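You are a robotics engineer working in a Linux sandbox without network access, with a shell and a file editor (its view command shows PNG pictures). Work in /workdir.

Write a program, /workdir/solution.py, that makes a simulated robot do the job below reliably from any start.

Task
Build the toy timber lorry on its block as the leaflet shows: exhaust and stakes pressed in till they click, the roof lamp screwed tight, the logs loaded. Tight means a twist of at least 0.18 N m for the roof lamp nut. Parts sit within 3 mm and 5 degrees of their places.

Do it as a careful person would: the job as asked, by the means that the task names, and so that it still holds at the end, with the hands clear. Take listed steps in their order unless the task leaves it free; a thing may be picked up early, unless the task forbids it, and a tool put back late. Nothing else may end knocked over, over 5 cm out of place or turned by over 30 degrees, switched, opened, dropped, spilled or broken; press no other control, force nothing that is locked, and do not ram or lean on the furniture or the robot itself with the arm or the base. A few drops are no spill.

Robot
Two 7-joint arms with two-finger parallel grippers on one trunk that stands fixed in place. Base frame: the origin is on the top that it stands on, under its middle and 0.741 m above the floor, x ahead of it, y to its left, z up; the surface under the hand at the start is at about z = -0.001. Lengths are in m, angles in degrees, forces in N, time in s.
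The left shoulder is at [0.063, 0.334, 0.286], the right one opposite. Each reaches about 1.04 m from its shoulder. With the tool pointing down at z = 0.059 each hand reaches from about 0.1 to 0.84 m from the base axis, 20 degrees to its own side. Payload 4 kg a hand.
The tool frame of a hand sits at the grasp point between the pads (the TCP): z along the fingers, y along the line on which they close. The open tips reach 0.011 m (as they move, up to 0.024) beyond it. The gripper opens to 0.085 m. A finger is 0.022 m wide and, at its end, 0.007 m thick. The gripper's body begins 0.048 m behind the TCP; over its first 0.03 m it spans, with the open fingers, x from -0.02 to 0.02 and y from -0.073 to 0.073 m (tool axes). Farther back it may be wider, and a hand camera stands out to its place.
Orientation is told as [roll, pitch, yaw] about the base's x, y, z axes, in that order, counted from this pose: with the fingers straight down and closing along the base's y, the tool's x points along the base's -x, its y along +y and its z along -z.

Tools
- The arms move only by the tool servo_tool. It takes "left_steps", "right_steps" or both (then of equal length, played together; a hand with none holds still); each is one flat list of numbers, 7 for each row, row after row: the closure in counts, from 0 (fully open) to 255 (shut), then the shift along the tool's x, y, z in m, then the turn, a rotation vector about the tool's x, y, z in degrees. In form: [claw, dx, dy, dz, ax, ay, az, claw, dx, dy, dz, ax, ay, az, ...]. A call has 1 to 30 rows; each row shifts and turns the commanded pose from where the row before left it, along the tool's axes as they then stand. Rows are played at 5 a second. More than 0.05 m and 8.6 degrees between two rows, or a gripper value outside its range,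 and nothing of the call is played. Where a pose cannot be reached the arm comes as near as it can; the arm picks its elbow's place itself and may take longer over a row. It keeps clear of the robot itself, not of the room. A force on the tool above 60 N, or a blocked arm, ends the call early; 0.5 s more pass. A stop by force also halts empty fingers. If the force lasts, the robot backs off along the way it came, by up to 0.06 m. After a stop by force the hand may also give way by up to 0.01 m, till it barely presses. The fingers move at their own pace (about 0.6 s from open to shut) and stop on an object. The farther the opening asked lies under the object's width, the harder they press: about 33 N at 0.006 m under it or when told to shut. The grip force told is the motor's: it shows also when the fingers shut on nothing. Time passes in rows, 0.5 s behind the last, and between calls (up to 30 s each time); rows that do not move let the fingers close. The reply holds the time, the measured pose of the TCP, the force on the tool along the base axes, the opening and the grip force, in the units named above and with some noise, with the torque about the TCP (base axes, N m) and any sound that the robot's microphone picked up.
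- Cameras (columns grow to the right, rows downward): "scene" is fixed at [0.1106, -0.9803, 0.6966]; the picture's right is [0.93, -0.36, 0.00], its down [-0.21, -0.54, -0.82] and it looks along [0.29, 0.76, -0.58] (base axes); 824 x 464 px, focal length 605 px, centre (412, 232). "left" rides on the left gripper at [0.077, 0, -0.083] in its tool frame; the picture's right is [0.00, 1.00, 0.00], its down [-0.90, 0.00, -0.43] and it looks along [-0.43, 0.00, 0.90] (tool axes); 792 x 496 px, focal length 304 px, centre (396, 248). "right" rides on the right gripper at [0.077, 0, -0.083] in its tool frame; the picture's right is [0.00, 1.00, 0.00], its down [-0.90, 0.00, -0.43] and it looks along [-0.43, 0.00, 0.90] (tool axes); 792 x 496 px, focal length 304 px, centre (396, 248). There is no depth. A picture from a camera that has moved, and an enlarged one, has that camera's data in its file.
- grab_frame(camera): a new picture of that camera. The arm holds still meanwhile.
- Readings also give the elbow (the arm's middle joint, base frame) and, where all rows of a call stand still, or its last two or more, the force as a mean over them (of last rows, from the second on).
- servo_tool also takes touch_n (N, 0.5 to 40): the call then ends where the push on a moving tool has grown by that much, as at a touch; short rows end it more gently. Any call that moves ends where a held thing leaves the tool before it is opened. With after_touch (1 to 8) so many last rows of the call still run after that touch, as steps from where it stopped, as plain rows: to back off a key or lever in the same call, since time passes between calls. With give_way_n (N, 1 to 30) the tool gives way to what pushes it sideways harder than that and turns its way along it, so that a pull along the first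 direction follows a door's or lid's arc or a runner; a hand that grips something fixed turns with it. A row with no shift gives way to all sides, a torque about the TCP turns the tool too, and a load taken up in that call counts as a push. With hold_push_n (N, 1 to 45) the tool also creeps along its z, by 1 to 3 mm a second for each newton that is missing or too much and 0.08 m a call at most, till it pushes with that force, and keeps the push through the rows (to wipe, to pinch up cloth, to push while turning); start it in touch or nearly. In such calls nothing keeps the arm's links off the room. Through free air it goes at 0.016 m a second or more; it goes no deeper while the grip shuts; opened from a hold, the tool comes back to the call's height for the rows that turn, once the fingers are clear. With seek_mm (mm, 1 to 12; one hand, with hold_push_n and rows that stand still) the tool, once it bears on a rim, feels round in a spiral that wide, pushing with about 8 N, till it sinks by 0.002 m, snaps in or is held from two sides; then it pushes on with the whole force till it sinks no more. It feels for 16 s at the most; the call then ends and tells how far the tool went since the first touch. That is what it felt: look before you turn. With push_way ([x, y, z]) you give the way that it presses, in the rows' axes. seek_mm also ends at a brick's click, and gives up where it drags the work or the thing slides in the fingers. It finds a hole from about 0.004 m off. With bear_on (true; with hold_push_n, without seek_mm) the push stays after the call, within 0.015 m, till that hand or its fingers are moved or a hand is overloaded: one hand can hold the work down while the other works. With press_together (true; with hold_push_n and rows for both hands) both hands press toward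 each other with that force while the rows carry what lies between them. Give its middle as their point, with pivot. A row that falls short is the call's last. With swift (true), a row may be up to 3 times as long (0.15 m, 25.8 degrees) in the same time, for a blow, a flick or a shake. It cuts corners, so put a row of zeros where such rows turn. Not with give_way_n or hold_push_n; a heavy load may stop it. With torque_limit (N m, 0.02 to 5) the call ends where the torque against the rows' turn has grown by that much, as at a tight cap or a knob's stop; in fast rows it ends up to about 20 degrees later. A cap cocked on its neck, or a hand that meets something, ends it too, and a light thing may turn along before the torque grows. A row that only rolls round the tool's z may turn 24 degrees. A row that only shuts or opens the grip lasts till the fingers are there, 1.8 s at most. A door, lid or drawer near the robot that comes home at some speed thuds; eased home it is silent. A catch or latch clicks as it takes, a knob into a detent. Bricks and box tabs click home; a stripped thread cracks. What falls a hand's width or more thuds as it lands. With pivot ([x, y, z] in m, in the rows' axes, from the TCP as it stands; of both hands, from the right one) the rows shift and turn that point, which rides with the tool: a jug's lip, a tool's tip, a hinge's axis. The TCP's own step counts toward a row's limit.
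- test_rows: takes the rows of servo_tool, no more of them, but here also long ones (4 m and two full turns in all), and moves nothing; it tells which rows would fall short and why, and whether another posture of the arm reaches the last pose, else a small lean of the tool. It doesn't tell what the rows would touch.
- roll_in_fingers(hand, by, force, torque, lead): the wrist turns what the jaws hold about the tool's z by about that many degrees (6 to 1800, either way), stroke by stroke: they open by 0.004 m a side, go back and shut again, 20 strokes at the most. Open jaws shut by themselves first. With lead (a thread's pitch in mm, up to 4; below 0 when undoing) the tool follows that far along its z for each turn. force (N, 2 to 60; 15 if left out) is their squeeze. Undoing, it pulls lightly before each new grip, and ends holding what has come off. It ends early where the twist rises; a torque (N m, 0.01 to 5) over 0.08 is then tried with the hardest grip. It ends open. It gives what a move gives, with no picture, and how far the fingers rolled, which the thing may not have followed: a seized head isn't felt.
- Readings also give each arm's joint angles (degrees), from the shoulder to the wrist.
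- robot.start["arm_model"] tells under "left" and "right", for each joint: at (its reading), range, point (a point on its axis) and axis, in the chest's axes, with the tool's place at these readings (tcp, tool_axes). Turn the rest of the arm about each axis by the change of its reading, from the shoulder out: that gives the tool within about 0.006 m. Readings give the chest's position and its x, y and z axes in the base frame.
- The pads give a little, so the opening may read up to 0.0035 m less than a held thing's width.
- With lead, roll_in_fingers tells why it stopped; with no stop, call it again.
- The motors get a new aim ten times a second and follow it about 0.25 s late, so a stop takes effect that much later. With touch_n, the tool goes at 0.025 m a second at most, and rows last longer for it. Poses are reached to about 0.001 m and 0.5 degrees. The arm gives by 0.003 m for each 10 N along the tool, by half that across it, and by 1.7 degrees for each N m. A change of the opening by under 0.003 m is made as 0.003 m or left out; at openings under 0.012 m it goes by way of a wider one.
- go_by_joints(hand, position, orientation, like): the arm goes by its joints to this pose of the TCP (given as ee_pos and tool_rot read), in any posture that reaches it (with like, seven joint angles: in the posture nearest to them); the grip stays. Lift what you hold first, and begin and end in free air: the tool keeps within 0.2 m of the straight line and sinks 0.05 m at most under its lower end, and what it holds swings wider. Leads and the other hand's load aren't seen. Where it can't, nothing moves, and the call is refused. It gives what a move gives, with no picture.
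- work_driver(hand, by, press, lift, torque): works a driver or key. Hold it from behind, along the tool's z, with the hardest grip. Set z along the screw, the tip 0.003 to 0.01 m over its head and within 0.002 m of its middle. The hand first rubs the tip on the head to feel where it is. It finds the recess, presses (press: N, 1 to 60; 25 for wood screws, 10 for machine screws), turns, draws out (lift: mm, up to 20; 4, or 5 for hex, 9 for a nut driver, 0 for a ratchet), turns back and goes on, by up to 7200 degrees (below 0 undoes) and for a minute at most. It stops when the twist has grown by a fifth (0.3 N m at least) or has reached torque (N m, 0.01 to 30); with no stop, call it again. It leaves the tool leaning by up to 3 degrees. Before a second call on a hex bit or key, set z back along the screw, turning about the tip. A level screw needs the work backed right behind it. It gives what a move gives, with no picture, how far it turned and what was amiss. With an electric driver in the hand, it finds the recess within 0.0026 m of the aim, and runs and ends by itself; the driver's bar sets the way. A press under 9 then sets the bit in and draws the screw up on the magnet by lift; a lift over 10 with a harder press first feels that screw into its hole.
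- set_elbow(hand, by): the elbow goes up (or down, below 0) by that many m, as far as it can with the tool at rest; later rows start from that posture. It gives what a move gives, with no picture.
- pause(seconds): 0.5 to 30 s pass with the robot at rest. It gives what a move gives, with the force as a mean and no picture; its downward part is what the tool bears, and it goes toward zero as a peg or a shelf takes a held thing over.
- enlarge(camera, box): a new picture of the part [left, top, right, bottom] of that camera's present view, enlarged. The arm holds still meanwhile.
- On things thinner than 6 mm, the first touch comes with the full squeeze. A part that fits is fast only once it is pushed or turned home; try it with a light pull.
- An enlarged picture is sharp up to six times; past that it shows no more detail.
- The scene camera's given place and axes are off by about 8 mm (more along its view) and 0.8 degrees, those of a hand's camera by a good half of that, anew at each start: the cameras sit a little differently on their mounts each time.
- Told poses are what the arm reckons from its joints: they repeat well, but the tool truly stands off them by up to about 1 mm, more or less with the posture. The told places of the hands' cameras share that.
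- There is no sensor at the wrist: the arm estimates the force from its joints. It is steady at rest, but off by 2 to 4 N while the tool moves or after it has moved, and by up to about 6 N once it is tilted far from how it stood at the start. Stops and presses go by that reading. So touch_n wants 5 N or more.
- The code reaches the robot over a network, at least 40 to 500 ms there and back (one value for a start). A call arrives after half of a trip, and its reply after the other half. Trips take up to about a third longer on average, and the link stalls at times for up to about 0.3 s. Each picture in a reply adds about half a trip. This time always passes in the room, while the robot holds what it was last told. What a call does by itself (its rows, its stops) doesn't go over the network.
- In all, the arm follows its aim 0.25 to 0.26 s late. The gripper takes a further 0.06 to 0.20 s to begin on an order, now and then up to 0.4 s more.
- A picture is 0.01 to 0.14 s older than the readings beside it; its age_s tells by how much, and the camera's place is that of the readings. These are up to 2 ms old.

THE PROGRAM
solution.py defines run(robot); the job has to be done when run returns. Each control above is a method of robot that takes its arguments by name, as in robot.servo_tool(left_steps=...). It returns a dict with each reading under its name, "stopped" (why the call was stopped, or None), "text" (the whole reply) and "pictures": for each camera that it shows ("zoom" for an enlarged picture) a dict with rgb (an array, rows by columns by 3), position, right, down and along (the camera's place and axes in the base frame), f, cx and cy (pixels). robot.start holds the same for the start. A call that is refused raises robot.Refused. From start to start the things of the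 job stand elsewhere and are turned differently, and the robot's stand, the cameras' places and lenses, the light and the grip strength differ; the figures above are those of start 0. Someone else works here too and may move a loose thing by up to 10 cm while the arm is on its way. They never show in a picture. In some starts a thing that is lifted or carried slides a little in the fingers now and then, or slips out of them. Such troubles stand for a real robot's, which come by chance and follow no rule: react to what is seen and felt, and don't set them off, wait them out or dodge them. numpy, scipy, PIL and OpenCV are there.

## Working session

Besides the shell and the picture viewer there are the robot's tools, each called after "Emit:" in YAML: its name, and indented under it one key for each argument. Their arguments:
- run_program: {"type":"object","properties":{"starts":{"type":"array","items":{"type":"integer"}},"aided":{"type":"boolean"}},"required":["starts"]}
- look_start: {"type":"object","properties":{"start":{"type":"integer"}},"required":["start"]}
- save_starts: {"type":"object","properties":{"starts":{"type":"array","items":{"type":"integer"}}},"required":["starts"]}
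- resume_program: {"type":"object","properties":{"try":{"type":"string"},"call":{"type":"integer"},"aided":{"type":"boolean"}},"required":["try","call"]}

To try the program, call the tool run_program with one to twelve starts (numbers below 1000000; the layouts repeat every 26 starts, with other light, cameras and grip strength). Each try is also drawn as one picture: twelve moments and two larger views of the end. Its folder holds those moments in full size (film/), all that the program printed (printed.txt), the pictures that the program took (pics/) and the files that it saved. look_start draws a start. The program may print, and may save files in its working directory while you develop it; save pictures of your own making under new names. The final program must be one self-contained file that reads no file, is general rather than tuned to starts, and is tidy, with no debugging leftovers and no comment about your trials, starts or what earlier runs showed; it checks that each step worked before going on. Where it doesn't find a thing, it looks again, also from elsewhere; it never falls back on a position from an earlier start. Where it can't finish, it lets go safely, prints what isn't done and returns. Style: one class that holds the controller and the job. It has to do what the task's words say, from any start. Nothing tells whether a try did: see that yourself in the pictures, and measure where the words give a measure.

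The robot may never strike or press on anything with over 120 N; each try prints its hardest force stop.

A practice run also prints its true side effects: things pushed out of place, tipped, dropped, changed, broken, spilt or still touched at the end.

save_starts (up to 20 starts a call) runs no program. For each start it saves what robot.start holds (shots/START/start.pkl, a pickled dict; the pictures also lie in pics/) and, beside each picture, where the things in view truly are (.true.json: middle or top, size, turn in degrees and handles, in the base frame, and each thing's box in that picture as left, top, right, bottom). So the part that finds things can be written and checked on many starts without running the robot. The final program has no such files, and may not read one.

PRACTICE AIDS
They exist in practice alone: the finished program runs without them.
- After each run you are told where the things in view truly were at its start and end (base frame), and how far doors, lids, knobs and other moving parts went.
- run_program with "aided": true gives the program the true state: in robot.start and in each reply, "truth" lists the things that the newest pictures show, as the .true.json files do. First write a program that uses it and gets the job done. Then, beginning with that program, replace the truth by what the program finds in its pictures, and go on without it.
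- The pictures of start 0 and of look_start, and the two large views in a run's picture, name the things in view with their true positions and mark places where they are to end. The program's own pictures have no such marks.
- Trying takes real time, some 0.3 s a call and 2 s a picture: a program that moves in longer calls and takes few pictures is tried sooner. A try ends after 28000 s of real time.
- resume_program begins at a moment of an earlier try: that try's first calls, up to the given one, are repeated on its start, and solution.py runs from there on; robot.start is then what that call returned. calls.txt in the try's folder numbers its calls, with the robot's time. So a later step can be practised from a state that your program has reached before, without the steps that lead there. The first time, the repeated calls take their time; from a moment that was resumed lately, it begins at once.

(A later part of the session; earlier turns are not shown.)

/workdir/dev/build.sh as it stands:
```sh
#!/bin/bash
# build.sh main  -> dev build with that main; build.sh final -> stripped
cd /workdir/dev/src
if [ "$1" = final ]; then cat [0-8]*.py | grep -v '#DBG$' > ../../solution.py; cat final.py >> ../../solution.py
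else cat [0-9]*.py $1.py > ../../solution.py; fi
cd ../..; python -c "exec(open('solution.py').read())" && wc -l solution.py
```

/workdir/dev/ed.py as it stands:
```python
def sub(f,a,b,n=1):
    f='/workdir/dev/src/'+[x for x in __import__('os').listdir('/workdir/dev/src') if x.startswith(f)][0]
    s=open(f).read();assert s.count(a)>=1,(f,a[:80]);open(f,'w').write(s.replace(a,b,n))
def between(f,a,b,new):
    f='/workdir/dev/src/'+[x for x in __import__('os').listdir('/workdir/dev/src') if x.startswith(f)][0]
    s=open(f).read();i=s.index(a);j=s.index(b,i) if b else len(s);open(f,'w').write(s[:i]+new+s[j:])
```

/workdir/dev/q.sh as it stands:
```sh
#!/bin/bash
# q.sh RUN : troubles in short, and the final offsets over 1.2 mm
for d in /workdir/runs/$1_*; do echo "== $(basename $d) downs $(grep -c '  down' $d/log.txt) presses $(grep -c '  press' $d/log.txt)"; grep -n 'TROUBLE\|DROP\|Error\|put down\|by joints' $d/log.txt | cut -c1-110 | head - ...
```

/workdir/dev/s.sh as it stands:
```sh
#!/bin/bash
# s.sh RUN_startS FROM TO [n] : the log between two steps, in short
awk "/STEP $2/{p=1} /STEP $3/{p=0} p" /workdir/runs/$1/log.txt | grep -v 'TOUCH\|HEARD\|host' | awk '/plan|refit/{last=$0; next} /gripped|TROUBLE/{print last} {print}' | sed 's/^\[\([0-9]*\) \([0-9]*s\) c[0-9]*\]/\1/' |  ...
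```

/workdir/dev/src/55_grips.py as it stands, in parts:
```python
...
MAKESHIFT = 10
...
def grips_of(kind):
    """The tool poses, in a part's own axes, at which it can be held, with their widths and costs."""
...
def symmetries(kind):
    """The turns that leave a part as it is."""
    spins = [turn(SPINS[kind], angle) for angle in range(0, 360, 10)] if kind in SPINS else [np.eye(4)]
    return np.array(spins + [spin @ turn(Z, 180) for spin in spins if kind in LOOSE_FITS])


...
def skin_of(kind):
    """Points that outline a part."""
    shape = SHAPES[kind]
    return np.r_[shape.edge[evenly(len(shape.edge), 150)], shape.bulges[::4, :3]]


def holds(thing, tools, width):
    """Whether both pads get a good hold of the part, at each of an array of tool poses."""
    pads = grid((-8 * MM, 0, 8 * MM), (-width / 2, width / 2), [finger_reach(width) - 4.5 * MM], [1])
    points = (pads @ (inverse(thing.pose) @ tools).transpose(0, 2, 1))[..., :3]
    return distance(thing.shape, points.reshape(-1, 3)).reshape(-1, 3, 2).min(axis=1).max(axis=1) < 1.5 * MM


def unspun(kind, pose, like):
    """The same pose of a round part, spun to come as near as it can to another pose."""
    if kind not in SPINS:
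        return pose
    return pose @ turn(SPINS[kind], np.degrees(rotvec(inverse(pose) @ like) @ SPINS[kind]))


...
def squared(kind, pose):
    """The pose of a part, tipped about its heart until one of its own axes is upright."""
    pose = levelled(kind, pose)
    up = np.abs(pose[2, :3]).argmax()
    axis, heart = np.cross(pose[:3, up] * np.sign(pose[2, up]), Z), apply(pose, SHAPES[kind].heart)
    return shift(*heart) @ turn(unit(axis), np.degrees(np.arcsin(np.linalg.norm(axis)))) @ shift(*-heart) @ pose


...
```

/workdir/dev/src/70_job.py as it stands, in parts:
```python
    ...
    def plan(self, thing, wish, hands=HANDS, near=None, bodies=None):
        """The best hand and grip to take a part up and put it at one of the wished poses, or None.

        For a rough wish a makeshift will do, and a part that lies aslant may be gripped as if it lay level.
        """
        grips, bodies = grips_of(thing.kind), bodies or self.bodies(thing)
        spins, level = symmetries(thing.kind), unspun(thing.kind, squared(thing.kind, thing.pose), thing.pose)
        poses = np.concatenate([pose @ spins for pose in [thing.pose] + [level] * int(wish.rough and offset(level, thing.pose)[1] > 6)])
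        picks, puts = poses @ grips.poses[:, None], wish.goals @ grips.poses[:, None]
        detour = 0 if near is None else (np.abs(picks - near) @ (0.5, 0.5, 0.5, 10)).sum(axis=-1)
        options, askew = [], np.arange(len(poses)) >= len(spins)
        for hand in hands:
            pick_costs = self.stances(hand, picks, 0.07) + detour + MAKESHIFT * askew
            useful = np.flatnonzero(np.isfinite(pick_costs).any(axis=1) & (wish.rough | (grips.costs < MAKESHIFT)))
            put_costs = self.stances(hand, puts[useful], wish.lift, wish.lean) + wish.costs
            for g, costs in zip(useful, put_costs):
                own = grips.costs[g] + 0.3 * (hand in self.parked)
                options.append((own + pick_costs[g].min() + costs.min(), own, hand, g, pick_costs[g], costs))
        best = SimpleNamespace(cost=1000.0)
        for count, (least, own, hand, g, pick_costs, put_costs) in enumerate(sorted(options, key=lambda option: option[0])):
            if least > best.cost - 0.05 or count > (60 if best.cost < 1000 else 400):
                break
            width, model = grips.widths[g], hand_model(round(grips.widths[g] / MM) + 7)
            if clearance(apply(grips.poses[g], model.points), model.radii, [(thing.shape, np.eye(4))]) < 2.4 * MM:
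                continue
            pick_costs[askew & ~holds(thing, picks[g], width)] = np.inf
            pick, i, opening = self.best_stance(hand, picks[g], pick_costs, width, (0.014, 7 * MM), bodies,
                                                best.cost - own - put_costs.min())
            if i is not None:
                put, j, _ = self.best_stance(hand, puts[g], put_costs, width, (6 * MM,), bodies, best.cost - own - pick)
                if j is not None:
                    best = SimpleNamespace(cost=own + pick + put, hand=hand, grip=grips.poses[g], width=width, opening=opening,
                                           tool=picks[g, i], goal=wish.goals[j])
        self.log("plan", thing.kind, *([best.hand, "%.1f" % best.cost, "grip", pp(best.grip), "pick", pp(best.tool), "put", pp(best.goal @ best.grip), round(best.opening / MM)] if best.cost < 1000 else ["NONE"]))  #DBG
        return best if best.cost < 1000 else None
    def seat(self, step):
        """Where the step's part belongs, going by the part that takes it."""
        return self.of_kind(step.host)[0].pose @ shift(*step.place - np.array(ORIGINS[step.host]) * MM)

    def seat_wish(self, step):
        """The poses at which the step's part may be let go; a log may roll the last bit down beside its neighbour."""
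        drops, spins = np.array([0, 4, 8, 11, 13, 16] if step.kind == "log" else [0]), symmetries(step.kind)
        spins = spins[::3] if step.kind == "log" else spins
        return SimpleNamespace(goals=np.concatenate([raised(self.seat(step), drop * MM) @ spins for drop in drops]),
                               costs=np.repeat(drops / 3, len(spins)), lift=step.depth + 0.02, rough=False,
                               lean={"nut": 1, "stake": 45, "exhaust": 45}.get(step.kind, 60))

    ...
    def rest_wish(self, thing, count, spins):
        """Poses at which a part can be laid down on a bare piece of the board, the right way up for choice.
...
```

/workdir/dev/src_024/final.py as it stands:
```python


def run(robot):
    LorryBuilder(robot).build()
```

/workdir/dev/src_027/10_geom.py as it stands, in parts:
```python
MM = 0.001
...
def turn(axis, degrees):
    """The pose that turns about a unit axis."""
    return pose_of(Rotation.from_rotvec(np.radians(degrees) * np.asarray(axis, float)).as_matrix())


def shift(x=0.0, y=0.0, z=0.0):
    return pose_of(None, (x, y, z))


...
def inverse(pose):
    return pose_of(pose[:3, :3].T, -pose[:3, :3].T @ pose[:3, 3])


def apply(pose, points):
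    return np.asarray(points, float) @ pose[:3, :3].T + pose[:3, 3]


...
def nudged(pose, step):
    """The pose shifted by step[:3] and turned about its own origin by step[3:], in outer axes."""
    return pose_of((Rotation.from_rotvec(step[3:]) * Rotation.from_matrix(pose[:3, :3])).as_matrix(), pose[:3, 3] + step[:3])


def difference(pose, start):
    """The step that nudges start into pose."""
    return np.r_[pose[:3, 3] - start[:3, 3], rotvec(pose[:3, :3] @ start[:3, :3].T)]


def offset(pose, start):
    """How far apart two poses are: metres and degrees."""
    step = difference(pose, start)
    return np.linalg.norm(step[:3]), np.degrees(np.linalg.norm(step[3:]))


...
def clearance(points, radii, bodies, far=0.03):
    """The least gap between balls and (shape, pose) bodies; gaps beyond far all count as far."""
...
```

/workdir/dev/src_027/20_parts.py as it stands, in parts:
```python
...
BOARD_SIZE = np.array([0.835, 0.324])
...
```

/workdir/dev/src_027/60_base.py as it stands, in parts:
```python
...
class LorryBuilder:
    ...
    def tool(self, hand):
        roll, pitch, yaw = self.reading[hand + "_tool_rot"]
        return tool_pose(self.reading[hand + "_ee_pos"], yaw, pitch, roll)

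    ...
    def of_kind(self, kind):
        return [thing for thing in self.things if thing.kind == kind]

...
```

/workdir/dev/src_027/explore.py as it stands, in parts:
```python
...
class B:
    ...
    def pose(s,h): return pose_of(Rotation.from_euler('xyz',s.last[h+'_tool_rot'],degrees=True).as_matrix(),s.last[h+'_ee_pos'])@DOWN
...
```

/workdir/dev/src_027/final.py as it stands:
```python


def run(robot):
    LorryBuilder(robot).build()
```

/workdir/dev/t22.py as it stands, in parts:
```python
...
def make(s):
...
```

```bash
cd /workdir/dev; ./s.sh 028_start31 deck exhaust 60; grep -n 'refit deck\|plan deck' ../runs/028_start31/log.txt | head -30 | cut -c1-200; echo; grep -n 'refit deck\|plan deck\|gripped deck' ../runs/027_start31/log.txt | head -30 | cut -c1-200
```

```text
217 === STEP deck [0.    0.    0.052]
228 drag deck left (154.4 -120.6 43.2 | 180.0 0.0 1.1) [-1.    -0.019 -0.   ]
240   down (1.2 0.1 -3.0 | -0.2 0.1 0.0) [-0.3, -0.4, 0.5]
261 drag deck left (154.7 -120.8 43.0 | 180.0 0.0 1.1) [-1.    -0.018 -0.   ]
273   down (0.1 0.1 -3.5 | 0.0 0.0 0.1) [-0.3, -0.8, 1.7]
294 drag deck left (154.2 -120.8 42.9 | 180.0 0.0 1.0) [-1.    -0.018 -0.   ]
306   down (1.8 0.6 -3.3 | 0.1 0.3 -0.2) [-0.6, 0.1, 2.4]
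327 drag deck left (154.1 -120.7 43.1 | 180.0 0.0 1.0) [-1.    -0.018 -0.   ]
339   down (0.6 0.3 -3.4 | 0.1 0.1 0.0) [-0.7, -1.7, 0.8]
360 drag deck left (154.0 -120.4 42.9 | 180.0 0.0 0.9) [-1.    -0.016 -0.   ]
372   down (0.2 0.1 -3.4 | 0.1 -0.1 0.0) [-2.6, 0.0, 1.8]
394 drag deck left (153.6 -120.9 42.9 | 180.0 0.0 0.9) [-1.    -0.015 -0.   ]
406   down (-0.2 0.2 -3.4 | 0.0 0.0 0.1) [-0.7, -3.4, -0.9]
427 drag deck left (153.3 -120.8 42.9 | 180.0 0.0 0.7) [-1.    -0.012 -0.   ]
439   down (0.8 0.3 -3.5 | -0.2 0.2 0.0) [-1.9, 0.8, 1.6]
460 drag deck left (152.8 -120.6 42.7 | 180.0 0.0 0.6) [-1.    -0.011 -0.   ]
472   down (0.8 0.0 -3.5 | -0.1 -0.1 -0.2) [-0.7, -1.5, 1.4]
493 drag deck left (152.7 -120.8 42.8 | 180.0 0.0 0.6) [-1.   -0.01 -0.  ]
505   down (0.5 0.3 -3.5 | -0.1 0.0 -0.2) [-2.5, -1.5, 1.4]
525 drag deck left (152.6 -120.6 42.7 | 180.0 0.0 0.5) [-1.    -0.009 -0.   ]
537   down (0.6 0.5 -3.5 | 0.1 -0.3 -0.1) [-0.8, -1.6, -0.3]
557 drag deck left (152.3 -120.7 42.6 | 180.0 0.0 0.5) [-1.    -0.009 -0.   ]
569   down (0.7 0.2 -3.5 | -0.1 -0.2 0.2) [0.2, -0.5, 2.1]
590 drag deck left (150.9 -120.6 42.2 | 180.0 0.0 -0.0) [-1.  0. -0.]
602   down (0.3 0.5 -3.4 | -0.1 -0.2 -0.2) [-0.3, 1.3, 2.0]
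120:[217 398s c36] plan deck NONE
121:[220 402s c36] refit deck (149.0 -119.3 6.3 | 12.6 -0.3 -88.8) share 0.94 rating 1.19 [(219, 0), (202, 0), (118, 0), (64, 0)] 
122:[228 427s c37] refit deck (148.8 -120.1 6.4 | 12.5 -0.2 -88.9) share 0.93 rating 1.18 [(428, 0)] 
123:[228 427s c37] plan deck NONE
124:[228 427s c37] plan deck NONE
125:[228 427s c39] plan deck NONE
126:[228 427s c40] plan deck NONE
130:[246 478s c40] refit deck (148.4 -119.4 6.6 | 12.5 -0.3 -88.9) share 0.95 rating 1.20 [(225, 0)] 
131:[250 485s c41] refit deck (148.1 -120.2 6.6 | 12.5 -0.2 -88.9) share 0.94 rating 1.19 [(445, 0)] 
132:[250 485s c41] plan deck NONE
133:[257 506s c41] refit deck (147.7 -120.4 6.6 | 12.5 -0.4 -88.9) share 0.95 rating 1.14 [(225, 0)] 
134:[261 520s c41] refit deck (149.0 -120.3 6.2 | 12.4 -0.3 -89.0) share 0.92 rating 1.16 [(417, 0)] 
135:[261 520s c41] plan deck NONE
136:[261 520s c41] plan deck NONE
137:[261 520s c43] plan deck NONE
138:[261 520s c44] plan deck NONE
142:[279 572s c45] refit deck (148.3 -119.2 6.5 | 12.5 -0.3 -89.0) share 0.95 rating 1.20 [(224, 0)] 
143:[283 579s c45] refit deck (148.0 -120.1 6.4 | 12.5 -0.2 -89.0) share 0.94 rating 1.19 [(444, 0)] 
144:[283 579s c45] plan deck NONE
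145:[290 600s c46] refit deck (147.6 -120.2 6.6 | 12.4 -0.4 -89.0) share 0.94 rating 1.14 [(220, 0)] 
146:[294 614s c46] refit deck (148.5 -120.3 6.1 | 12.4 -0.2 -89.0) share 0.91 rating 1.16 [(412, 0)] 
147:[294 614s c46] plan deck NONE
148:[294 614s c46] plan deck NONE
149:[294 614s c48] plan deck NONE
150:[294 614s c49] plan deck NONE
154:[312 666s c50] refit deck (148.1 -119.1 6.6 | 12.5 -0.3 -89.0) share 0.95 rating 1.20 [(225, 0)] 
155:[316 673s c50] refit deck (147.8 -120.2 6.6 | 12.5 -0.2 -89.0) share 0.95 rating 1.20 [(448, 0)] 
156:[316 673s c50] plan deck NONE
157:[323 695s c50] refit deck (147.5 -120.4 6.9 | 12.4 -0.4 -89.0) share 0.93 rating 1.12 [(216, 0)] 
158:[327 709s c51] refit deck (148.4 -120.2 6.3 | 12.4 -0.2 -89.0) share 0.91 rating 1.16 [(413, 0)] 

121:[237 442s c40] plan deck NONE
122:[241 453s c41] refit deck (147.8 -120.2 6.6 | 12.5 -0.4 -88.8) share 0.93 rating 1.12 [(215, 0), (203, 0), (119, 0), (64, 0)] err [-0.5 -0.2 -0.1] yaw 0 tilt 13
123:[245 467s c41] refit deck (148.9 -120.2 6.4 | 12.4 -0.3 -88.9) share 0.92 rating 1.17 [(420, 0)] err [ 0.7 -0.2 -0.4] yaw 0 tilt 13
124:[245 467s c41] plan deck NONE
125:[245 467s c41] plan deck NONE
126:[245 467s c42] plan deck left 16.8 grip (27.0 0.0 24.3 | 180.0 0.0 0.0) pick (148.1 -147.2 30.5 | 180.0 0.0 -88.9) put (431.4 -25.6 32.9 | 180.0 0.0 -90.2) 72
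127:[254 493s c42] refit deck (149.1 -119.6 6.4 | 12.6 -0.4 -88.9) share 0.94 rating 1.19 [(220, 0)] err [ 0.8  0.4 -0.4] yaw 0 tilt 13
128:[254 493s c42] plan deck left 16.4 grip (27.0 0.0 24.3 | 180.0 0.0 0.0) pick (148.3 -146.6 30.6 | -180.0 0.0 -88.8) put (431.4 -25.6 32.9 | 180.0 0.0 -90.2) 72
129:[259 500s c43] refit deck (148.9 -119.9 6.5 | 12.4 -0.4 -88.9) share 0.95 rating 1.20 [(453, 0)] err [ 0.6  0.1 -0.3] yaw 0 tilt 13
130:[259 500s c43] plan deck left 16.4 grip (27.0 0.0 24.3 | 180.0 0.0 0.0) pick (148.1 -146.9 30.6 | 180.0 0.0 -88.8) put (431.4 -25.6 32.9 | 180.0 0.0 -90.2) 72
131:[263 508s c43] gripped deck width 34.9 of 58.0 off (3.0 -1.5 -8.2 | 0.2 0.7 -0.2) 41.1
133:[265 512s c43] plan deck NONE
134:[268 515s c43] refit deck (146.6 -129.0 -1.4 | -0.0 -0.0 -84.3) share 0.12 rating 0.37 [(-157, 0)] err [ 0.6 -9.  -7.9] yaw 5 tilt 13
136:[275 526s c45] refit deck (138.9 -129.3 6.0 | 6.3 -1.6 -78.5) share 1.00 rating 1.25 [(250, 0), (207, 0), (124, 0), (74, 0)] err [ 0.8  0.8 -0.6] yaw -0 tilt 7
138:[275 526s c45] plan deck NONE
139:[279 532s c46] refit deck (138.9 -129.1 6.2 | 7.1 -1.6 -78.4) share 0.93 rating 1.18 [(214, 0)] err [ 0.6  1.  -0.3] yaw -0 tilt 7
140:[287 557s c46] refit deck (139.0 -129.3 6.1 | 7.1 -1.4 -78.5) share 0.89 rating 1.14 [(386, 0)] err [ 0.7  0.7 -0.5] yaw -1 tilt 7
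141:[287 557s c46] plan deck NONE
142:[287 557s c46] plan deck NONE
143:[287 557s c47] plan deck left 17.0 grip (27.0 0.0 24.3 | 180.0 0.0 0.0) pick (143.6 -155.8 30.4 | 180.0 0.0 -78.5) put (431.4 -25.6 32.9 | 180.0 0.0 -90.2) 72
144:[297 586s c47] refit deck (139.1 -128.8 6.3 | 7.1 -1.6 -78.5) share 0.94 rating 1.19 [(218, 0)] err [ 0.7  1.2 -0.3] yaw -0 tilt 7
145:[297 586s c47] plan deck left 16.6 grip (27.0 0.0 24.3 | 180.0 0.0 0.0) pick (143.7 -155.3 30.5 | 180.0 0.0 -78.4) put (431.4 -25.6 32.9 | 180.0 0.0 -90.2) 72
146:[302 593s c48] refit deck (139.2 -129.1 6.1 | 7.2 -1.6 -78.5) share 0.95 rating 1.20 [(421, 0)] err [ 0.8  0.9 -0.5] yaw -0 tilt 7
147:[302 593s c48] plan deck left 16.7 grip (27.0 0.0 24.3 | 180.0 0.0 0.0) pick (143.8 -155.5 30.4 | 180.0 0.0 -78.4) put (431.4 -25.6 32.9 | 180.0 0.0 -90.2) 72
148:[306 601s c48] gripped deck width 58.8 of 58.0 off (0.2 -0.6 0.0 | 0.3 0.1 0.0) 41.1
153:[320 624s c49] plan deck left 2.4 grip (21.0 0.0 22.3 | 180.0 0.0 180.0) pick (431.4 -20.1 31.9 | 179.7 0.0 89.7) put (312.5 28.7 82.2 | 179.9 -0.0 -90.0) 65
154:[325 634s c50] refit deck (431.7 1.0 9.6 | 0.0 0.0 -90.4) share 0.93 rating 0.99 [(216, 0)] err [-0.4 -0.   0.1] yaw -0 tilt 0
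155:[325 634s c50] plan deck left 2.3 grip (21.0 0.0 22.3 | 180.0 0.0 180.0) pick (431.5 -20.0 31.9 | 180.0 -0.0 89.6) put (312.5 28.7 82.2 | 179.9 -0.0 -90.0) 65
156:[329 639s c50] refit deck (431.4 0.8 9.5 | 0.0 0.0 -90.4) share 0.94 rating 1.12 [(379, 0)] err [-0.6 -0.2 -0.1] yaw -0 tilt 0
157:[329 639s c50] plan deck left 2.4 grip (21.0 0.0 22.3 | 180.0 0.0 180.0) pick (431.2 -20.2 31.8 | 180.0 -0.0 89.6) put (312.5 28.7 82.2 | 179.9 -0.0 -90.0) 65
```

```bash
cd /workdir/dev; ./q.sh 028 8
```

```text
== 028_start28 downs 30 presses 0
193:[384 793s c60] put down at (448.0 1.3 3.2 | 0.0 0.0 118.3) tool (450.4 -3.2 34.0 | -180.0 -15.0 118.3)
    [701 1534s c88] SITS wheel set 0.4 0.9 1.0  -0.1 0.0 0.9 0.82
    [701 1534s c89] SITS log 1.2 1.1 0.5  -0.0 0.2 -0.6 0.79
== 028_start30 downs 27 presses 0
    [626 1207s c76] SITS underframe 0.0 0.0 0.0  0.0 0.0 -0.0 0.00
    [626 1207s c76] SITS wheel set 0.1 0.9 -0.9  -0.3 0.0 0.7 0.84
    [626 1207s c76] SITS wheel set 0.3 -1.2 0.3  -0.0 0.0 0.6 0.77
    [626 1207s c77] SITS log 1.0 -1.0 -0.3  0.0 0.0 0.1 0.52
== 028_start31 downs 25 presses 0
    [119 235s c30] SITS underframe -1.1 -0.6 1.9  -0.2 0.0 -0.1 0.92
    [150 286s c33] SITS wheel set -0.2 -1.2 0.6  -0.0 -0.0 -0.0 0.85
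== 028_start32 downs 27 presses 0
105:[207 402s c44] put down at (391.7 -124.4 5.2 | -0.0 -0.0 -72.7) tool (383.2 -97.0 29.6 | 180.0 -15.0 -72.7
212:[418 759s c69] put down at (337.7 15.2 5.2 | -0.0 -0.0 -132.7) tool (347.4 25.7 32.5 | 180.0 -60.0 -132.7)
338:[634 1253s c84] DROPPED log [ 0.482 -0.375  0.075]
341:[643 1264s c84] TROUBLE the log slipped out 
368:[689 1337s c94] DROPPED log [ 0.381 -0.456  0.099]
371:[698 1350s c95] TROUBLE the log slipped out 
== 028_start34 downs 31 presses 1
    [665 1425s c74] SITS underframe 0.0 0.0 0.0  0.0 0.0 -0.0 0.00
    [665 1425s c74] SITS wheel set 0.9 1.2 -0.6  -0.0 0.0 0.4 0.89
    [665 1425s c74] SITS wheel set 0.8 1.4 0.3  0.1 -0.0 0.2 0.87
    [665 1425s c74] SITS wheel set 0.2 1.4 0.7  0.0 -0.0 0.2 0.88
    [665 1425s c75] SITS log 0.3 1.2 -0.3  -0.0 -0.0 0.0 0.82
== 028_start35 downs 39 presses 0
104:[209 404s c40] put down at (455.0 -104.4 2.2 | 0.0 -0.0 79.5) tool (450.8 -127.5 28.3 | -180.0 30.0 79.5)
    [687 1301s c74] SITS underframe 0.0 0.0 0.0  -0.0 0.0 -0.0 0.00
    [687 1301s c74] SITS wheel set -0.1 0.7 -1.5  -0.1 0.0 0.6 0.84
    [687 1301s c74] SITS wheel set -0.4 1.3 0.4  -0.1 0.0 0.5 0.82
== 028_start36 downs 29 presses 0
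160:[317 598s c47] DROPPED cab [ 0.383 -0.153  0.213]
163:[326 609s c50] TROUBLE the cab slipped out 
197:[406 772s c57] put down at (406.1 2.3 24.4 | -156.0 -90.0 -76.9) tool (404.5 4.5 41.4 | 180.0 30.0 127.1)
212:[438 838s c70] put down at (412.3 -5.8 9.4 | -0.0 -0.0 107.1) tool (409.2 4.2 37.7 | 180.0 30.0 107.1)
    [753 1505s c100] SITS underframe 0.0 0.0 0.0  0.0 0.0 0.0 0.00
== 028_start37 downs 30 presses 1
187:[356 701s c62] put down at (414.6 158.3 7.9 | -0.0 -0.0 127.8) tool (411.1 162.7 38.7 | -180.0 -15.0 -52.2
336:[626 1327s c82] TROUBLE the log is not where it was 
343:[643 1354s c86] TROUBLE the log is not where it was 
    [720 1508s c100] SITS underframe 0.0 0.0 0.0  0.0 0.0 0.0 0.00
    [720 1508s c100] SITS wheel set 1.0 1.3 0.3  -0.3 0.0 0.1 0.80
    [720 1508s c100] SITS stake -0.4 -1.2 -0.1  -1.2 0.3 -0.0 0.90
    [720 1508s c101] SITS log -1.2 -1.1 0.0  0.0 -0.3 -0.0 0.78
    [720 1508s c101] SITS log 1.7 -0.5 -0.1  0.0 -0.0 -0.2 0.55
== 028_start38 downs 30 presses 0
173:[340 656s c46] TROUBLE the fingers have not got the cab 
178:[351 670s c48] TROUBLE the cab is not where it was 
    [703 1440s c75] SITS wheel set 1.0 -0.3 0.8  0.5 -0.0 1.2 0.85
    [703 1440s c76] SITS log 0.5 -1.1 0.4  -0.0 0.5 -0.1 0.71
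== 028_start39 downs 36 presses 0
69:[128 287s c36] DROPPED wheel set [0.105 0.18  0.068]
72:[138 304s c37] TROUBLE the wheel set slipped out 
    [702 1514s c82] SITS wheel set -0.1 0.9 -1.1  0.4 -0.0 0.1 0.84
    [702 1514s c82] SITS nut -0.2 -1.4 -0.3  0.5 -0.0 -0.0 0.95
    [702 1514s c83] SITS log 2.2 1.2 -0.6  0.0 -0.1 -0.1 0.76
== 028_start40 downs 26 presses 0
300:[559 1314s c71] TROUBLE the fingers do not get down to the log 
331:[615 1452s c107] TROUBLE the log is not where it was 
    [707 1666s c132] SITS underframe 0.0 0.0 0.0  -0.0 0.0 0.0 0.00
    [707 1666s c133] SITS log -0.4 1.8 0.7  0.0 -0.6 -0.1 0.66
    [707 1666s c133] SITS log 0.8 0.7 0.3  -0.0 -0.1 0.5 0.48
== 028_start41 downs 27 presses 0
296:[543 1243s c59] DROPPED log [ 0.475 -0.132  0.073]
299:[552 1256s c60] TROUBLE the log slipped out 
    [656 1456s c73] SITS wheel set 0.3 1.3 0.4  0.2 -0.0 0.2 0.84
    [656 1456s c74] SITS log -3.6 -0.1 0.4  -0.1 -2.3 3.0 0.53
```

```bash
cd /workdir/dev; PYTHONPATH=. python - <<'E'
from ed import *
between('70','''        For a rough wish a makeshift will do''','''        picks, puts =''','''        For a rough wish a makeshift will do, and a part that lies aslant may be gripped as if it lay more nearly level.
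        """
        grips, bodies, spins = grips_of(thing.kind), bodies or self.bodies(thing), symmetries(thing.kind)
        level = unspun(thing.kind, squared(thing.kind, thing.pose), thing.pose)
        shares = (0, 0.35, 0.65, 1) if wish.rough and offset(level, thing.pose)[1] > 4 else (0,)
        poses = np.concatenate([nudged(thing.pose, share * difference(level, thing.pose)) @ spins for share in shares])
''')
sub('70','''options, askew = [], np.arange(len(poses)) >= len(spins)''','''options, askew = [], np.repeat(shares, len(spins))''')
sub('70','''            pick_costs[askew & ~holds(thing, picks[g], width)] = np.inf
''','''            pick_costs[(askew > 0) & ~holds(thing, picks[g], width)] += 3 * MAKESHIFT
''')
E
./build.sh main; cat > t45.py <<'E'
# deck across the board's near edge
from t22 import *
import warnings;warnings.filterwarnings('ignore',message='Gimbal')
rng=np.random.default_rng(int(sys.argv[1]))
for s in map(int,sys.argv[2:]):
    b=make(s)
    for st in b.steps[:4]:
        th=[t for t in b.of_kind(st.kind) if not t.placed]
        if th: th[0].pose=b.seat(st);th[0].placed=True
    th=b.of_kind('deck')[0];out=[]
    for k in range(4):
      for _ in range(100):
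        over=rng.uniform(1,26);a=np.degrees(np.arcsin(10/(58-over)));flip=rng.choice([0,180])
        th.pose=b.board@shift(rng.uniform(-.2,.15),-BOARD_SIZE[1]/2,0)@turn(X,a)@shift(0,(over-29)*MM,0)@turn(Z,flip)
        sk=apply(th.pose,skin_of('deck'))
        if clearance(sk,np.zeros(len(sk)),b.bodies(th))>-.5*MM: break
      t=time.time();p=b.plan(th,b.seat_wish(b.steps[4]));o='(%d,%d a%d)'%(*th.pose[:2,3]*1e3,a)
      if p: o+='D%.0f'%p.cost
      else:
        p=b.plan(th,b.rest_wish(th,2,symmetries('deck')))
        o+='R%.0f/%.0f'%(p.cost,offset(p.tool@inverse(p.grip),th.pose)[1]) if p else 'NONE'
      out.append(o+' %.0fs'%(time.time()-t))
    print(s,' '.join(out),flush=True)
E
(python t45.py 1 0 1 2 3 4 5 6 7 8 9 10 11 12 > o1.txt &  python t45.py 2 13 14 15 16 17 18 19 20 21 22 23 24 25 > o2.txt; wait); cat o1.txt o2.txt
```

```text
2113 solution.py
0 (188,34 a13)D10 0s (207,-22 a17)D10 0s (198,-57 a12)D7 0s (203,-29 a15)D8 0s
1 (222,126 a15)D8 0s (209,92 a12)D7 0s (209,142 a11)D7 0s (213,63 a15)D8 0s
2 (162,80 a10)R11/4 1s (173,150 a12)R14/8 1s (174,-148 a17)R15/11 1s (163,-139 a12)R14/8 2s
3 (181,119 a12)R13/4 1s (161,61 a10)R14/4 1s (182,95 a14)R13/5 1s (189,94 a17)R15/6 1s
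4 (183,-232 a10)R16/7 1s (196,-197 a16)R15/11 1s (146,-48 a12)R16/8 1s (169,-180 a10)R16/7 1s
5 (144,-49 a11)R14/8 1s (145,194 a11)R18/4 1s (140,-4 a10)R15/7 1s (142,-35 a11)R14/7 1s
6 (145,-254 a14)R37/10 1s (154,-270 a16)R34/6 1s (161,-306 a15)R33/0 1s (137,-258 a12)R35/4 1s
7 (340,-237 a16)D8 0s (362,-246 a14)D10 0s (274,-242 a11)D6 0s (285,-237 a12)D6 0s
8 (203,244 a11)D18 0s (193,195 a10)R13/4 2s (184,35 a14)R13/5 1s (219,250 a16)D20 0s
9 (196,230 a10)R16/4 1s (183,112 a11)R12/4 1s (206,147 a18)R12/6 1s (184,75 a14)R12/5 1s
10 (165,-283 a10)R31/0 2s (187,-320 a15)R52/16 1s (182,-257 a17)R19/11 1s (180,-295 a14)R20/9 1s
11 (146,91 a12)R17/4 2s (141,61 a10)R18/4 2s (162,77 a17)R20/6 2s (162,-37 a11)R20/4 2s
12 (203,-55 a17)D9 0s (183,-127 a10)D12 0s (205,-131 a18)D16 1s (199,-71 a15)D15 0s
13 (160,-121 a10)R14/7 1s (149,69 a14)R18/5 1s (167,-141 a11)R14/7 1s (163,-62 a13)R13/9 1s
14 (188,-73 a14)D12 0s (200,-163 a14)R11/5 1s (170,7 a12)D14 0s (186,-36 a15)R12/5 1s
15 (173,-2 a16)R12/6 1s (160,13 a12)R12/4 1s (166,69 a16)R15/11 1s (145,145 a11)R18/4 1s
16 (166,112 a10)D11 0s (184,-8 a16)R12/6 1s (173,57 a12)R13/4 1s (167,-85 a10)D11 0s
17 (187,172 a10)D18 1s (190,99 a13)D12 0s (204,173 a15)R13/5 2s (186,159 a10)R13/4 2s
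18 (179,108 a17)R14/12 1s (157,82 a10)R11/4 1s (162,217 a12)R18/8 1s (158,145 a10)D12 0s
19 (201,154 a12)D7 0s (172,54 a11)R13/4 1s (248,288 a17)R15/11 1s (191,100 a13)D13 0s
20 (191,231 a10)R18/4 1s (203,173 a17)R14/6 1s (181,175 a10)R14/4 1s (203,197 a15)R15/6 1s
21 (186,-107 a15)R11/5 1s (203,-274 a10)D17 0s (165,-36 a13)R11/5 1s (172,-69 a13)R11/5 1s
22 (153,-142 a10)R15/7 1s (141,103 a14)R19/9 1s (153,-111 a11)R14/7 1s (155,-163 a10)R15/7 1s
23 (168,41 a17)R14/11 1s (179,211 a16)R18/11 1s (178,171 a17)R14/12 1s (160,162 a11)R15/7 1s
24 (179,195 a15)R28/10 2s (182,229 a16)R23/10 3s (181,70 a16)R14/11 1s (175,135 a13)R15/5 1s
25 (186,-36 a17)D16 0s (210,103 a14)D8 0s (205,144 a10)D6 0s (186,47 a11)D7 0s
```

```bash
cd /workdir/dev; sed -n 163,190p ../runs/028_start38/log.txt | cut -c1-190; echo; sed -n 288,345p ../runs/028_start40/log.txt | grep -v TOUCH | cut -c1-190
```

```text
[317 618s c44]   down (-0.2 0.3 0.9 | -0.2 0.1 -0.0) [1.2, -1.2, 2.6]
[319 619s c44] in hand bonnet (-0.0 -0.0 -0.0 | 0.1 0.0 0.2) 0.97
[324 625s c44] SITS bonnet (0.3 -0.1 -0.4 | 0.2 -0.5 -0.1) 0.97
[324 625s c44] === STEP cab [0.045 0.    0.064]
[324 625s c44] plan cab left 5.0 grip (-4.1 0.0 47.4 | 180.0 -15.0 0.0) pick (256.9 486.8 44.2 | -179.1 -14.9 -71.4) put (339.5 -50.0 120.2 | -179.8 -15.1 -97.6) 71
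[331 642s c46] refit cab (256.2 481.2 -2.4 | 0.0 -0.0 -70.5) share 0.97 rating 1.22 [(100, 42), (43, 184), (9, 165), (-6, 293), (-47, 2567)] 
[331 642s c46] plan cab left 4.6 grip (-4.1 0.0 47.4 | 180.0 -15.0 0.0) pick (254.9 485.1 45.1 | -180.0 -15.0 -70.5) put (339.5 -50.0 120.2 | -179.8 -15.1 -97.6) 71
[334 646s c46] refit cab (256.3 481.2 -2.6 | 0.0 0.0 -70.5) share 0.55 rating 0.77 [(19, 340)] 
[334 646s c46] plan cab left 4.5 grip (-4.1 0.0 47.4 | 180.0 -15.0 0.0) pick (254.9 485.1 44.9 | -180.0 -15.0 -70.5) put (339.5 -50.0 120.2 | -179.8 -15.1 -97.6) 71
[338 654s c46] gripped cab width 0.0 of 57.2 off (0.1 0.4 0.6 | -0.1 0.1 0.1) 30.5
[340 656s c46] TROUBLE the fingers have not got the cab 
[340 656s c46] plan cab left 4.5 grip (-4.1 0.0 47.4 | 180.0 -15.0 0.0) pick (254.9 485.1 44.9 | -180.0 -15.0 -70.5) put (339.5 -50.0 120.2 | -179.8 -15.1 -97.6) 71
[344 660s c46] refit cab (263.6 474.4 -2.7 | 0.0 -0.0 -70.6) share 0.11 rating 0.12 [(-103, 319)] 
[347 664s c46] found cab (288.7 541.5 -1.9 | -2.8 -3.2 107.8) False 
[351 670s c48] refit cab (286.5 538.5 -2.6 | -0.0 -0.0 -72.3) share 0.95 rating 1.20 [(99, 57), (55, 273), (-5, 252), (-6, 275), (-59, 2438)] 
[351 670s c48] TROUBLE the cab is not where it was 
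[351 670s c48] plan cab left 1.7 grip (0.0 0.0 48.0 | 180.0 0.0 0.0) pick (286.5 538.5 45.4 | 180.0 -0.0 -72.3) put (338.9 -54.2 120.8 | -179.8 -0.1 -97.5) 71
[356 677s c48] refit cab (286.5 538.7 -2.5 | -0.0 0.0 -72.5) share 0.98 rating 1.23 [(125, 58)] 
[356 677s c48] plan cab left 1.7 grip (0.0 0.0 48.0 | 180.0 0.0 0.0) pick (286.5 538.7 45.5 | 180.0 0.0 -72.5) put (338.9 -54.2 120.8 | -179.8 -0.1 -97.5) 71
[360 681s c48] refit cab (286.9 539.0 -2.5 | 0.0 -0.0 -72.4) share 0.98 rating 1.23 [(237, 129)] 
[360 681s c48] plan cab left 1.7 grip (0.0 0.0 48.0 | 180.0 0.0 0.0) pick (286.9 539.0 45.5 | -180.0 -0.0 -72.4) put (338.9 -54.2 120.8 | -179.8 -0.1 -97.5) 71
[364 688s c48] gripped cab width 56.2 of 57.2 off (0.1 -0.6 0.0 | -0.0 0.1 -0.1) 37.5
[370 699s c48] in hand cab (0.1 -0.0 -0.4 | 0.1 -0.1 0.0) 0.90
[370 699s c48] lorry (-0.1 -0.9 -0.2 | 0.1 0.2 -0.1) 0.85
[370 699s c48] host deck (-0.1 -0.0 52.0 | 0.0 -0.0 -0.1)
[374 703s c48] in hand cab (-0.1 0.0 0.1 | -0.1 -0.1 -0.1) 0.99
[374 703s c49] lorry (0.0 0.1 0.1 | 0.1 0.1 -0.0) 0.82
[374 703s c49] host deck (0.1 0.1 52.0 | 0.0 -0.0 -0.1)

[541 1284s c69]   down (-0.3 -0.4 -1.1 | 0.1 -0.1 0.1) [0.0, -0.1, 3.4]
[542 1286s c69]   HEARD ['heard: snap']
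[542 1286s c69]   push 4 (-0.3 -0.1 0.1 | 0.1 -0.1 0.1) [-4.0, 0.4, 13.8] heard: snap
[546 1291s c69] === STEP log [-0.057 -0.008  0.072]
[546 1291s c70] plan log right 3.0 grip (0.0 0.0 22.0 | 180.0 0.0 180.0) pick (389.9 -450.8 32.3 | 178.6 -0.8 -94.9) put (369.4 -159.0 97.2 | 180.0 0.2 -82.4) 30
[551 1300s c70] refit log (389.3 -451.8 10.8 | 0.0 -0.0 85.0) share 0.72 rating 0.93 [(33, 0)] 
[551 1300s c71] plan log right 2.6 grip (0.0 0.0 22.0 | 180.0 0.0 180.0) pick (389.3 -451.8 32.7 | -180.0 0.0 -95.0) put (369.4 -159.0 97.2 | 180.0 0.2 -82.4) 30
[555 1306s c71] refit log (389.7 -452.1 10.2 | -0.0 -0.0 85.0) share 0.82 rating 1.07 [(97, 0)] 
[555 1306s c71] plan log right 2.6 grip (0.0 0.0 22.0 | 180.0 0.0 180.0) pick (389.7 -452.1 32.2 | -180.0 0.0 -95.0) put (369.4 -159.0 97.2 | 180.0 0.2 -82.4) 30
[558 1312s c71]   short (0.6 -0.6 -10.6 | 0.0 -0.1 0.1)
[559 1314s c71] TROUBLE the fingers do not get down to the log 
[559 1314s c73] plan log right 6.5 grip (-6.0 0.0 -22.4 | 0.0 -15.0 180.0) pick (275.9 -444.5 33.6 | 176.9 19.6 -62.8) put (368.6 -153.1 97.7 | -180.0 14.8 97.6) 30
[563 1320s c73] refit log (263.4 -434.2 2.6 | 0.0 -3.5 116.3) share 0.74 rating 0.99 [(29, 0)] 
[563 1320s c84] plan log NONE
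[563 1320s c86] plan log right 11.0 grip (-4.1 -0.0 -23.0 | 0.0 -30.0 180.0) pick (207.0 -413.5 22.2 | 178.7 28.4 -73.6) put (369.9 -163.0 98.3 | 180.0 30.2 -82.4) 30
[567 1338s c86] refit log (205.3 -410.3 0.9 | 0.0 0.0 106.6) share 0.98 rating 1.23 [(72, 0)] 
[567 1338s c88] plan log right 9.9 grip (-4.1 -0.0 -23.0 | 0.0 -30.0 180.0) pick (206.4 -414.2 23.9 | -180.0 30.0 -73.4) put (369.9 -163.0 98.3 | 180.0 30.2 -82.4) 30
[571 1345s c88] refit log (205.9 -410.7 1.6 | 0.0 0.0 106.7) share 0.98 rating 1.23 [(144, 0)] 
[571 1345s c90] plan log right 9.7 grip (-4.1 -0.0 -23.0 | 0.0 -30.0 180.0) pick (207.1 -414.6 24.6 | -180.0 30.0 -73.3) put (369.9 -163.0 98.3 | 180.0 30.2 -82.4) 30
[575 1354s c90] gripped log width 16.4 of 16.3 off (-0.0 0.1 -0.7 | -0.1 -0.3 0.1) 26.1
[580 1363s c90] in hand log (-1.0 0.0 0.2 | -0.0 -0.1 -0.1) 0.67
[580 1363s c90] lorry (-0.9 -0.1 0.5 | 0.0 0.3 0.1) 0.88
[580 1363s c90] host deck (-0.2 0.1 52.1 | -0.0 0.0 0.0)
[584 1368s c90] in hand log (0.1 -0.0 -0.1 | 0.0 0.0 0.0) 0.84
[584 1368s c90] lorry (-0.5 -0.2 0.2 | 0.0 0.1 -0.0) 0.87
[584 1368s c90] host deck (-0.0 -0.0 52.1 | -0.0 0.0 -0.0)
[588 1380s c90]   down (-0.3 -0.7 0.7 | -0.2 -0.1 0.0) [-0.9, -0.5, 1.7]
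[588 1380s c90]   trim -0.6
[589 1381s c90]   trim 0.2
[589 1381s c90]   trim 0.2
[594 1387s c90] SITS log (-2.1 1.7 0.1 | 0.0 2.2 0.2) 0.78
[601 1405s c91] lorry (0.5 0.6 0.2 | 0.2 -0.1 -0.0) 0.87
[601 1405s c91] host deck (0.0 -0.0 52.0 | -0.0 0.1 -0.0)
[601 1405s c91] SITS log (-0.4 1.7 -0.3 | 0.0 0.1 0.1) 0.79
[601 1405s c91] === STEP log [-0.057  0.008  0.072]
[601 1405s c102] plan log NONE
[601 1405s c105] plan log right 8.1 grip (0.0 0.0 22.0 | 180.0 0.0 0.0) pick (389.7 -452.1 32.2 | -180.0 0.0 -95.0) put (353.3 -161.1 114.0 | -179.9 0.0 97.8) 30
[608 1441s c106] refit log (403.2 -437.5 10.2 | 0.0 0.0 82.9) share 0.06 rating -1.24 [(-65, 0)] 
[611 1445s c106] found log (358.6 -450.7 12.8 | -10.2 2.9 28.2) False 
[615 1452s c107] refit log (357.8 -450.3 10.6 | -0.0 -0.0 28.0) share 0.87 rating 1.12 [(56, 0)] 
[615 1452s c107] TROUBLE the log is not where it was 
[615 1452s c109] plan log right 8.6 grip (0.0 0.0 23.2 | 180.0 0.0 180.0) pick (357.8 -450.3 33.8 | -180.0 0.0 -152.0) put (353.3 -161.1 112.2 | 179.9 -0.0 -82.2) 30
[620 1463s c109] refit log (357.3 -450.4 10.1 | 0.0 -0.0 28.1) share 0.87 rating 1.12 [(55, 0)] 
[620 1463s c111] plan log right 9.5 grip (12.0 0.0 22.0 | 180.0 0.0 180.0) pick (367.8 -444.7 32.1 | -180.0 0.0 -151.9) put (351.6 -149.2 114.0 | 179.9 -0.0 -82.2) 30
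[625 1472s c112] refit log (358.4 -450.7 11.0 | -0.0 -0.0 28.0) share 0.92 rating 1.17 [(126, 0)] 
[625 1472s c114] plan log right 8.5 grip (0.0 0.0 22.0 | 180.0 0.0 180.0) pick (358.4 -450.7 33.0 | -180.0 0.0 -152.0) put (353.3 -161.1 114.0 | 179.9 -0.0 -82.2) 30
[629 1482s c114] gripped log width 16.0 of 16.3 off (-0.2 -0.2 0.4 | -0.1 -0.1 0.0) 25.3
[634 1490s c114] in hand log (0.3 -0.1 -0.5 | -0.0 0.9 -0.0) 0.84
[634 1490s c114] lorry (-0.3 -0.5 -0.4 | -0.1 0.0 0.1) 0.86
[634 1490s c114] host deck (-0.1 0.0 52.1 | -0.0 0.0 -0.0)
[638 1495s c114] in hand log (0.0 -0.0 -0.5 | 0.0 -0.0 0.0) 0.81
[638 1495s c114] lorry (0.2 0.2 0.6 | -0.0 0.1 -0.0) 0.85
[638 1495s c114] host deck (-0.2 -0.0 52.1 | -0.0 0.0 -0.1)
[642 1508s c114]   down (-0.6 -0.3 3.4 | -0.1 0.1 0.1) [-0.3, 0.0, 0.6]
[642 1508s c114]   trim -0.6
```

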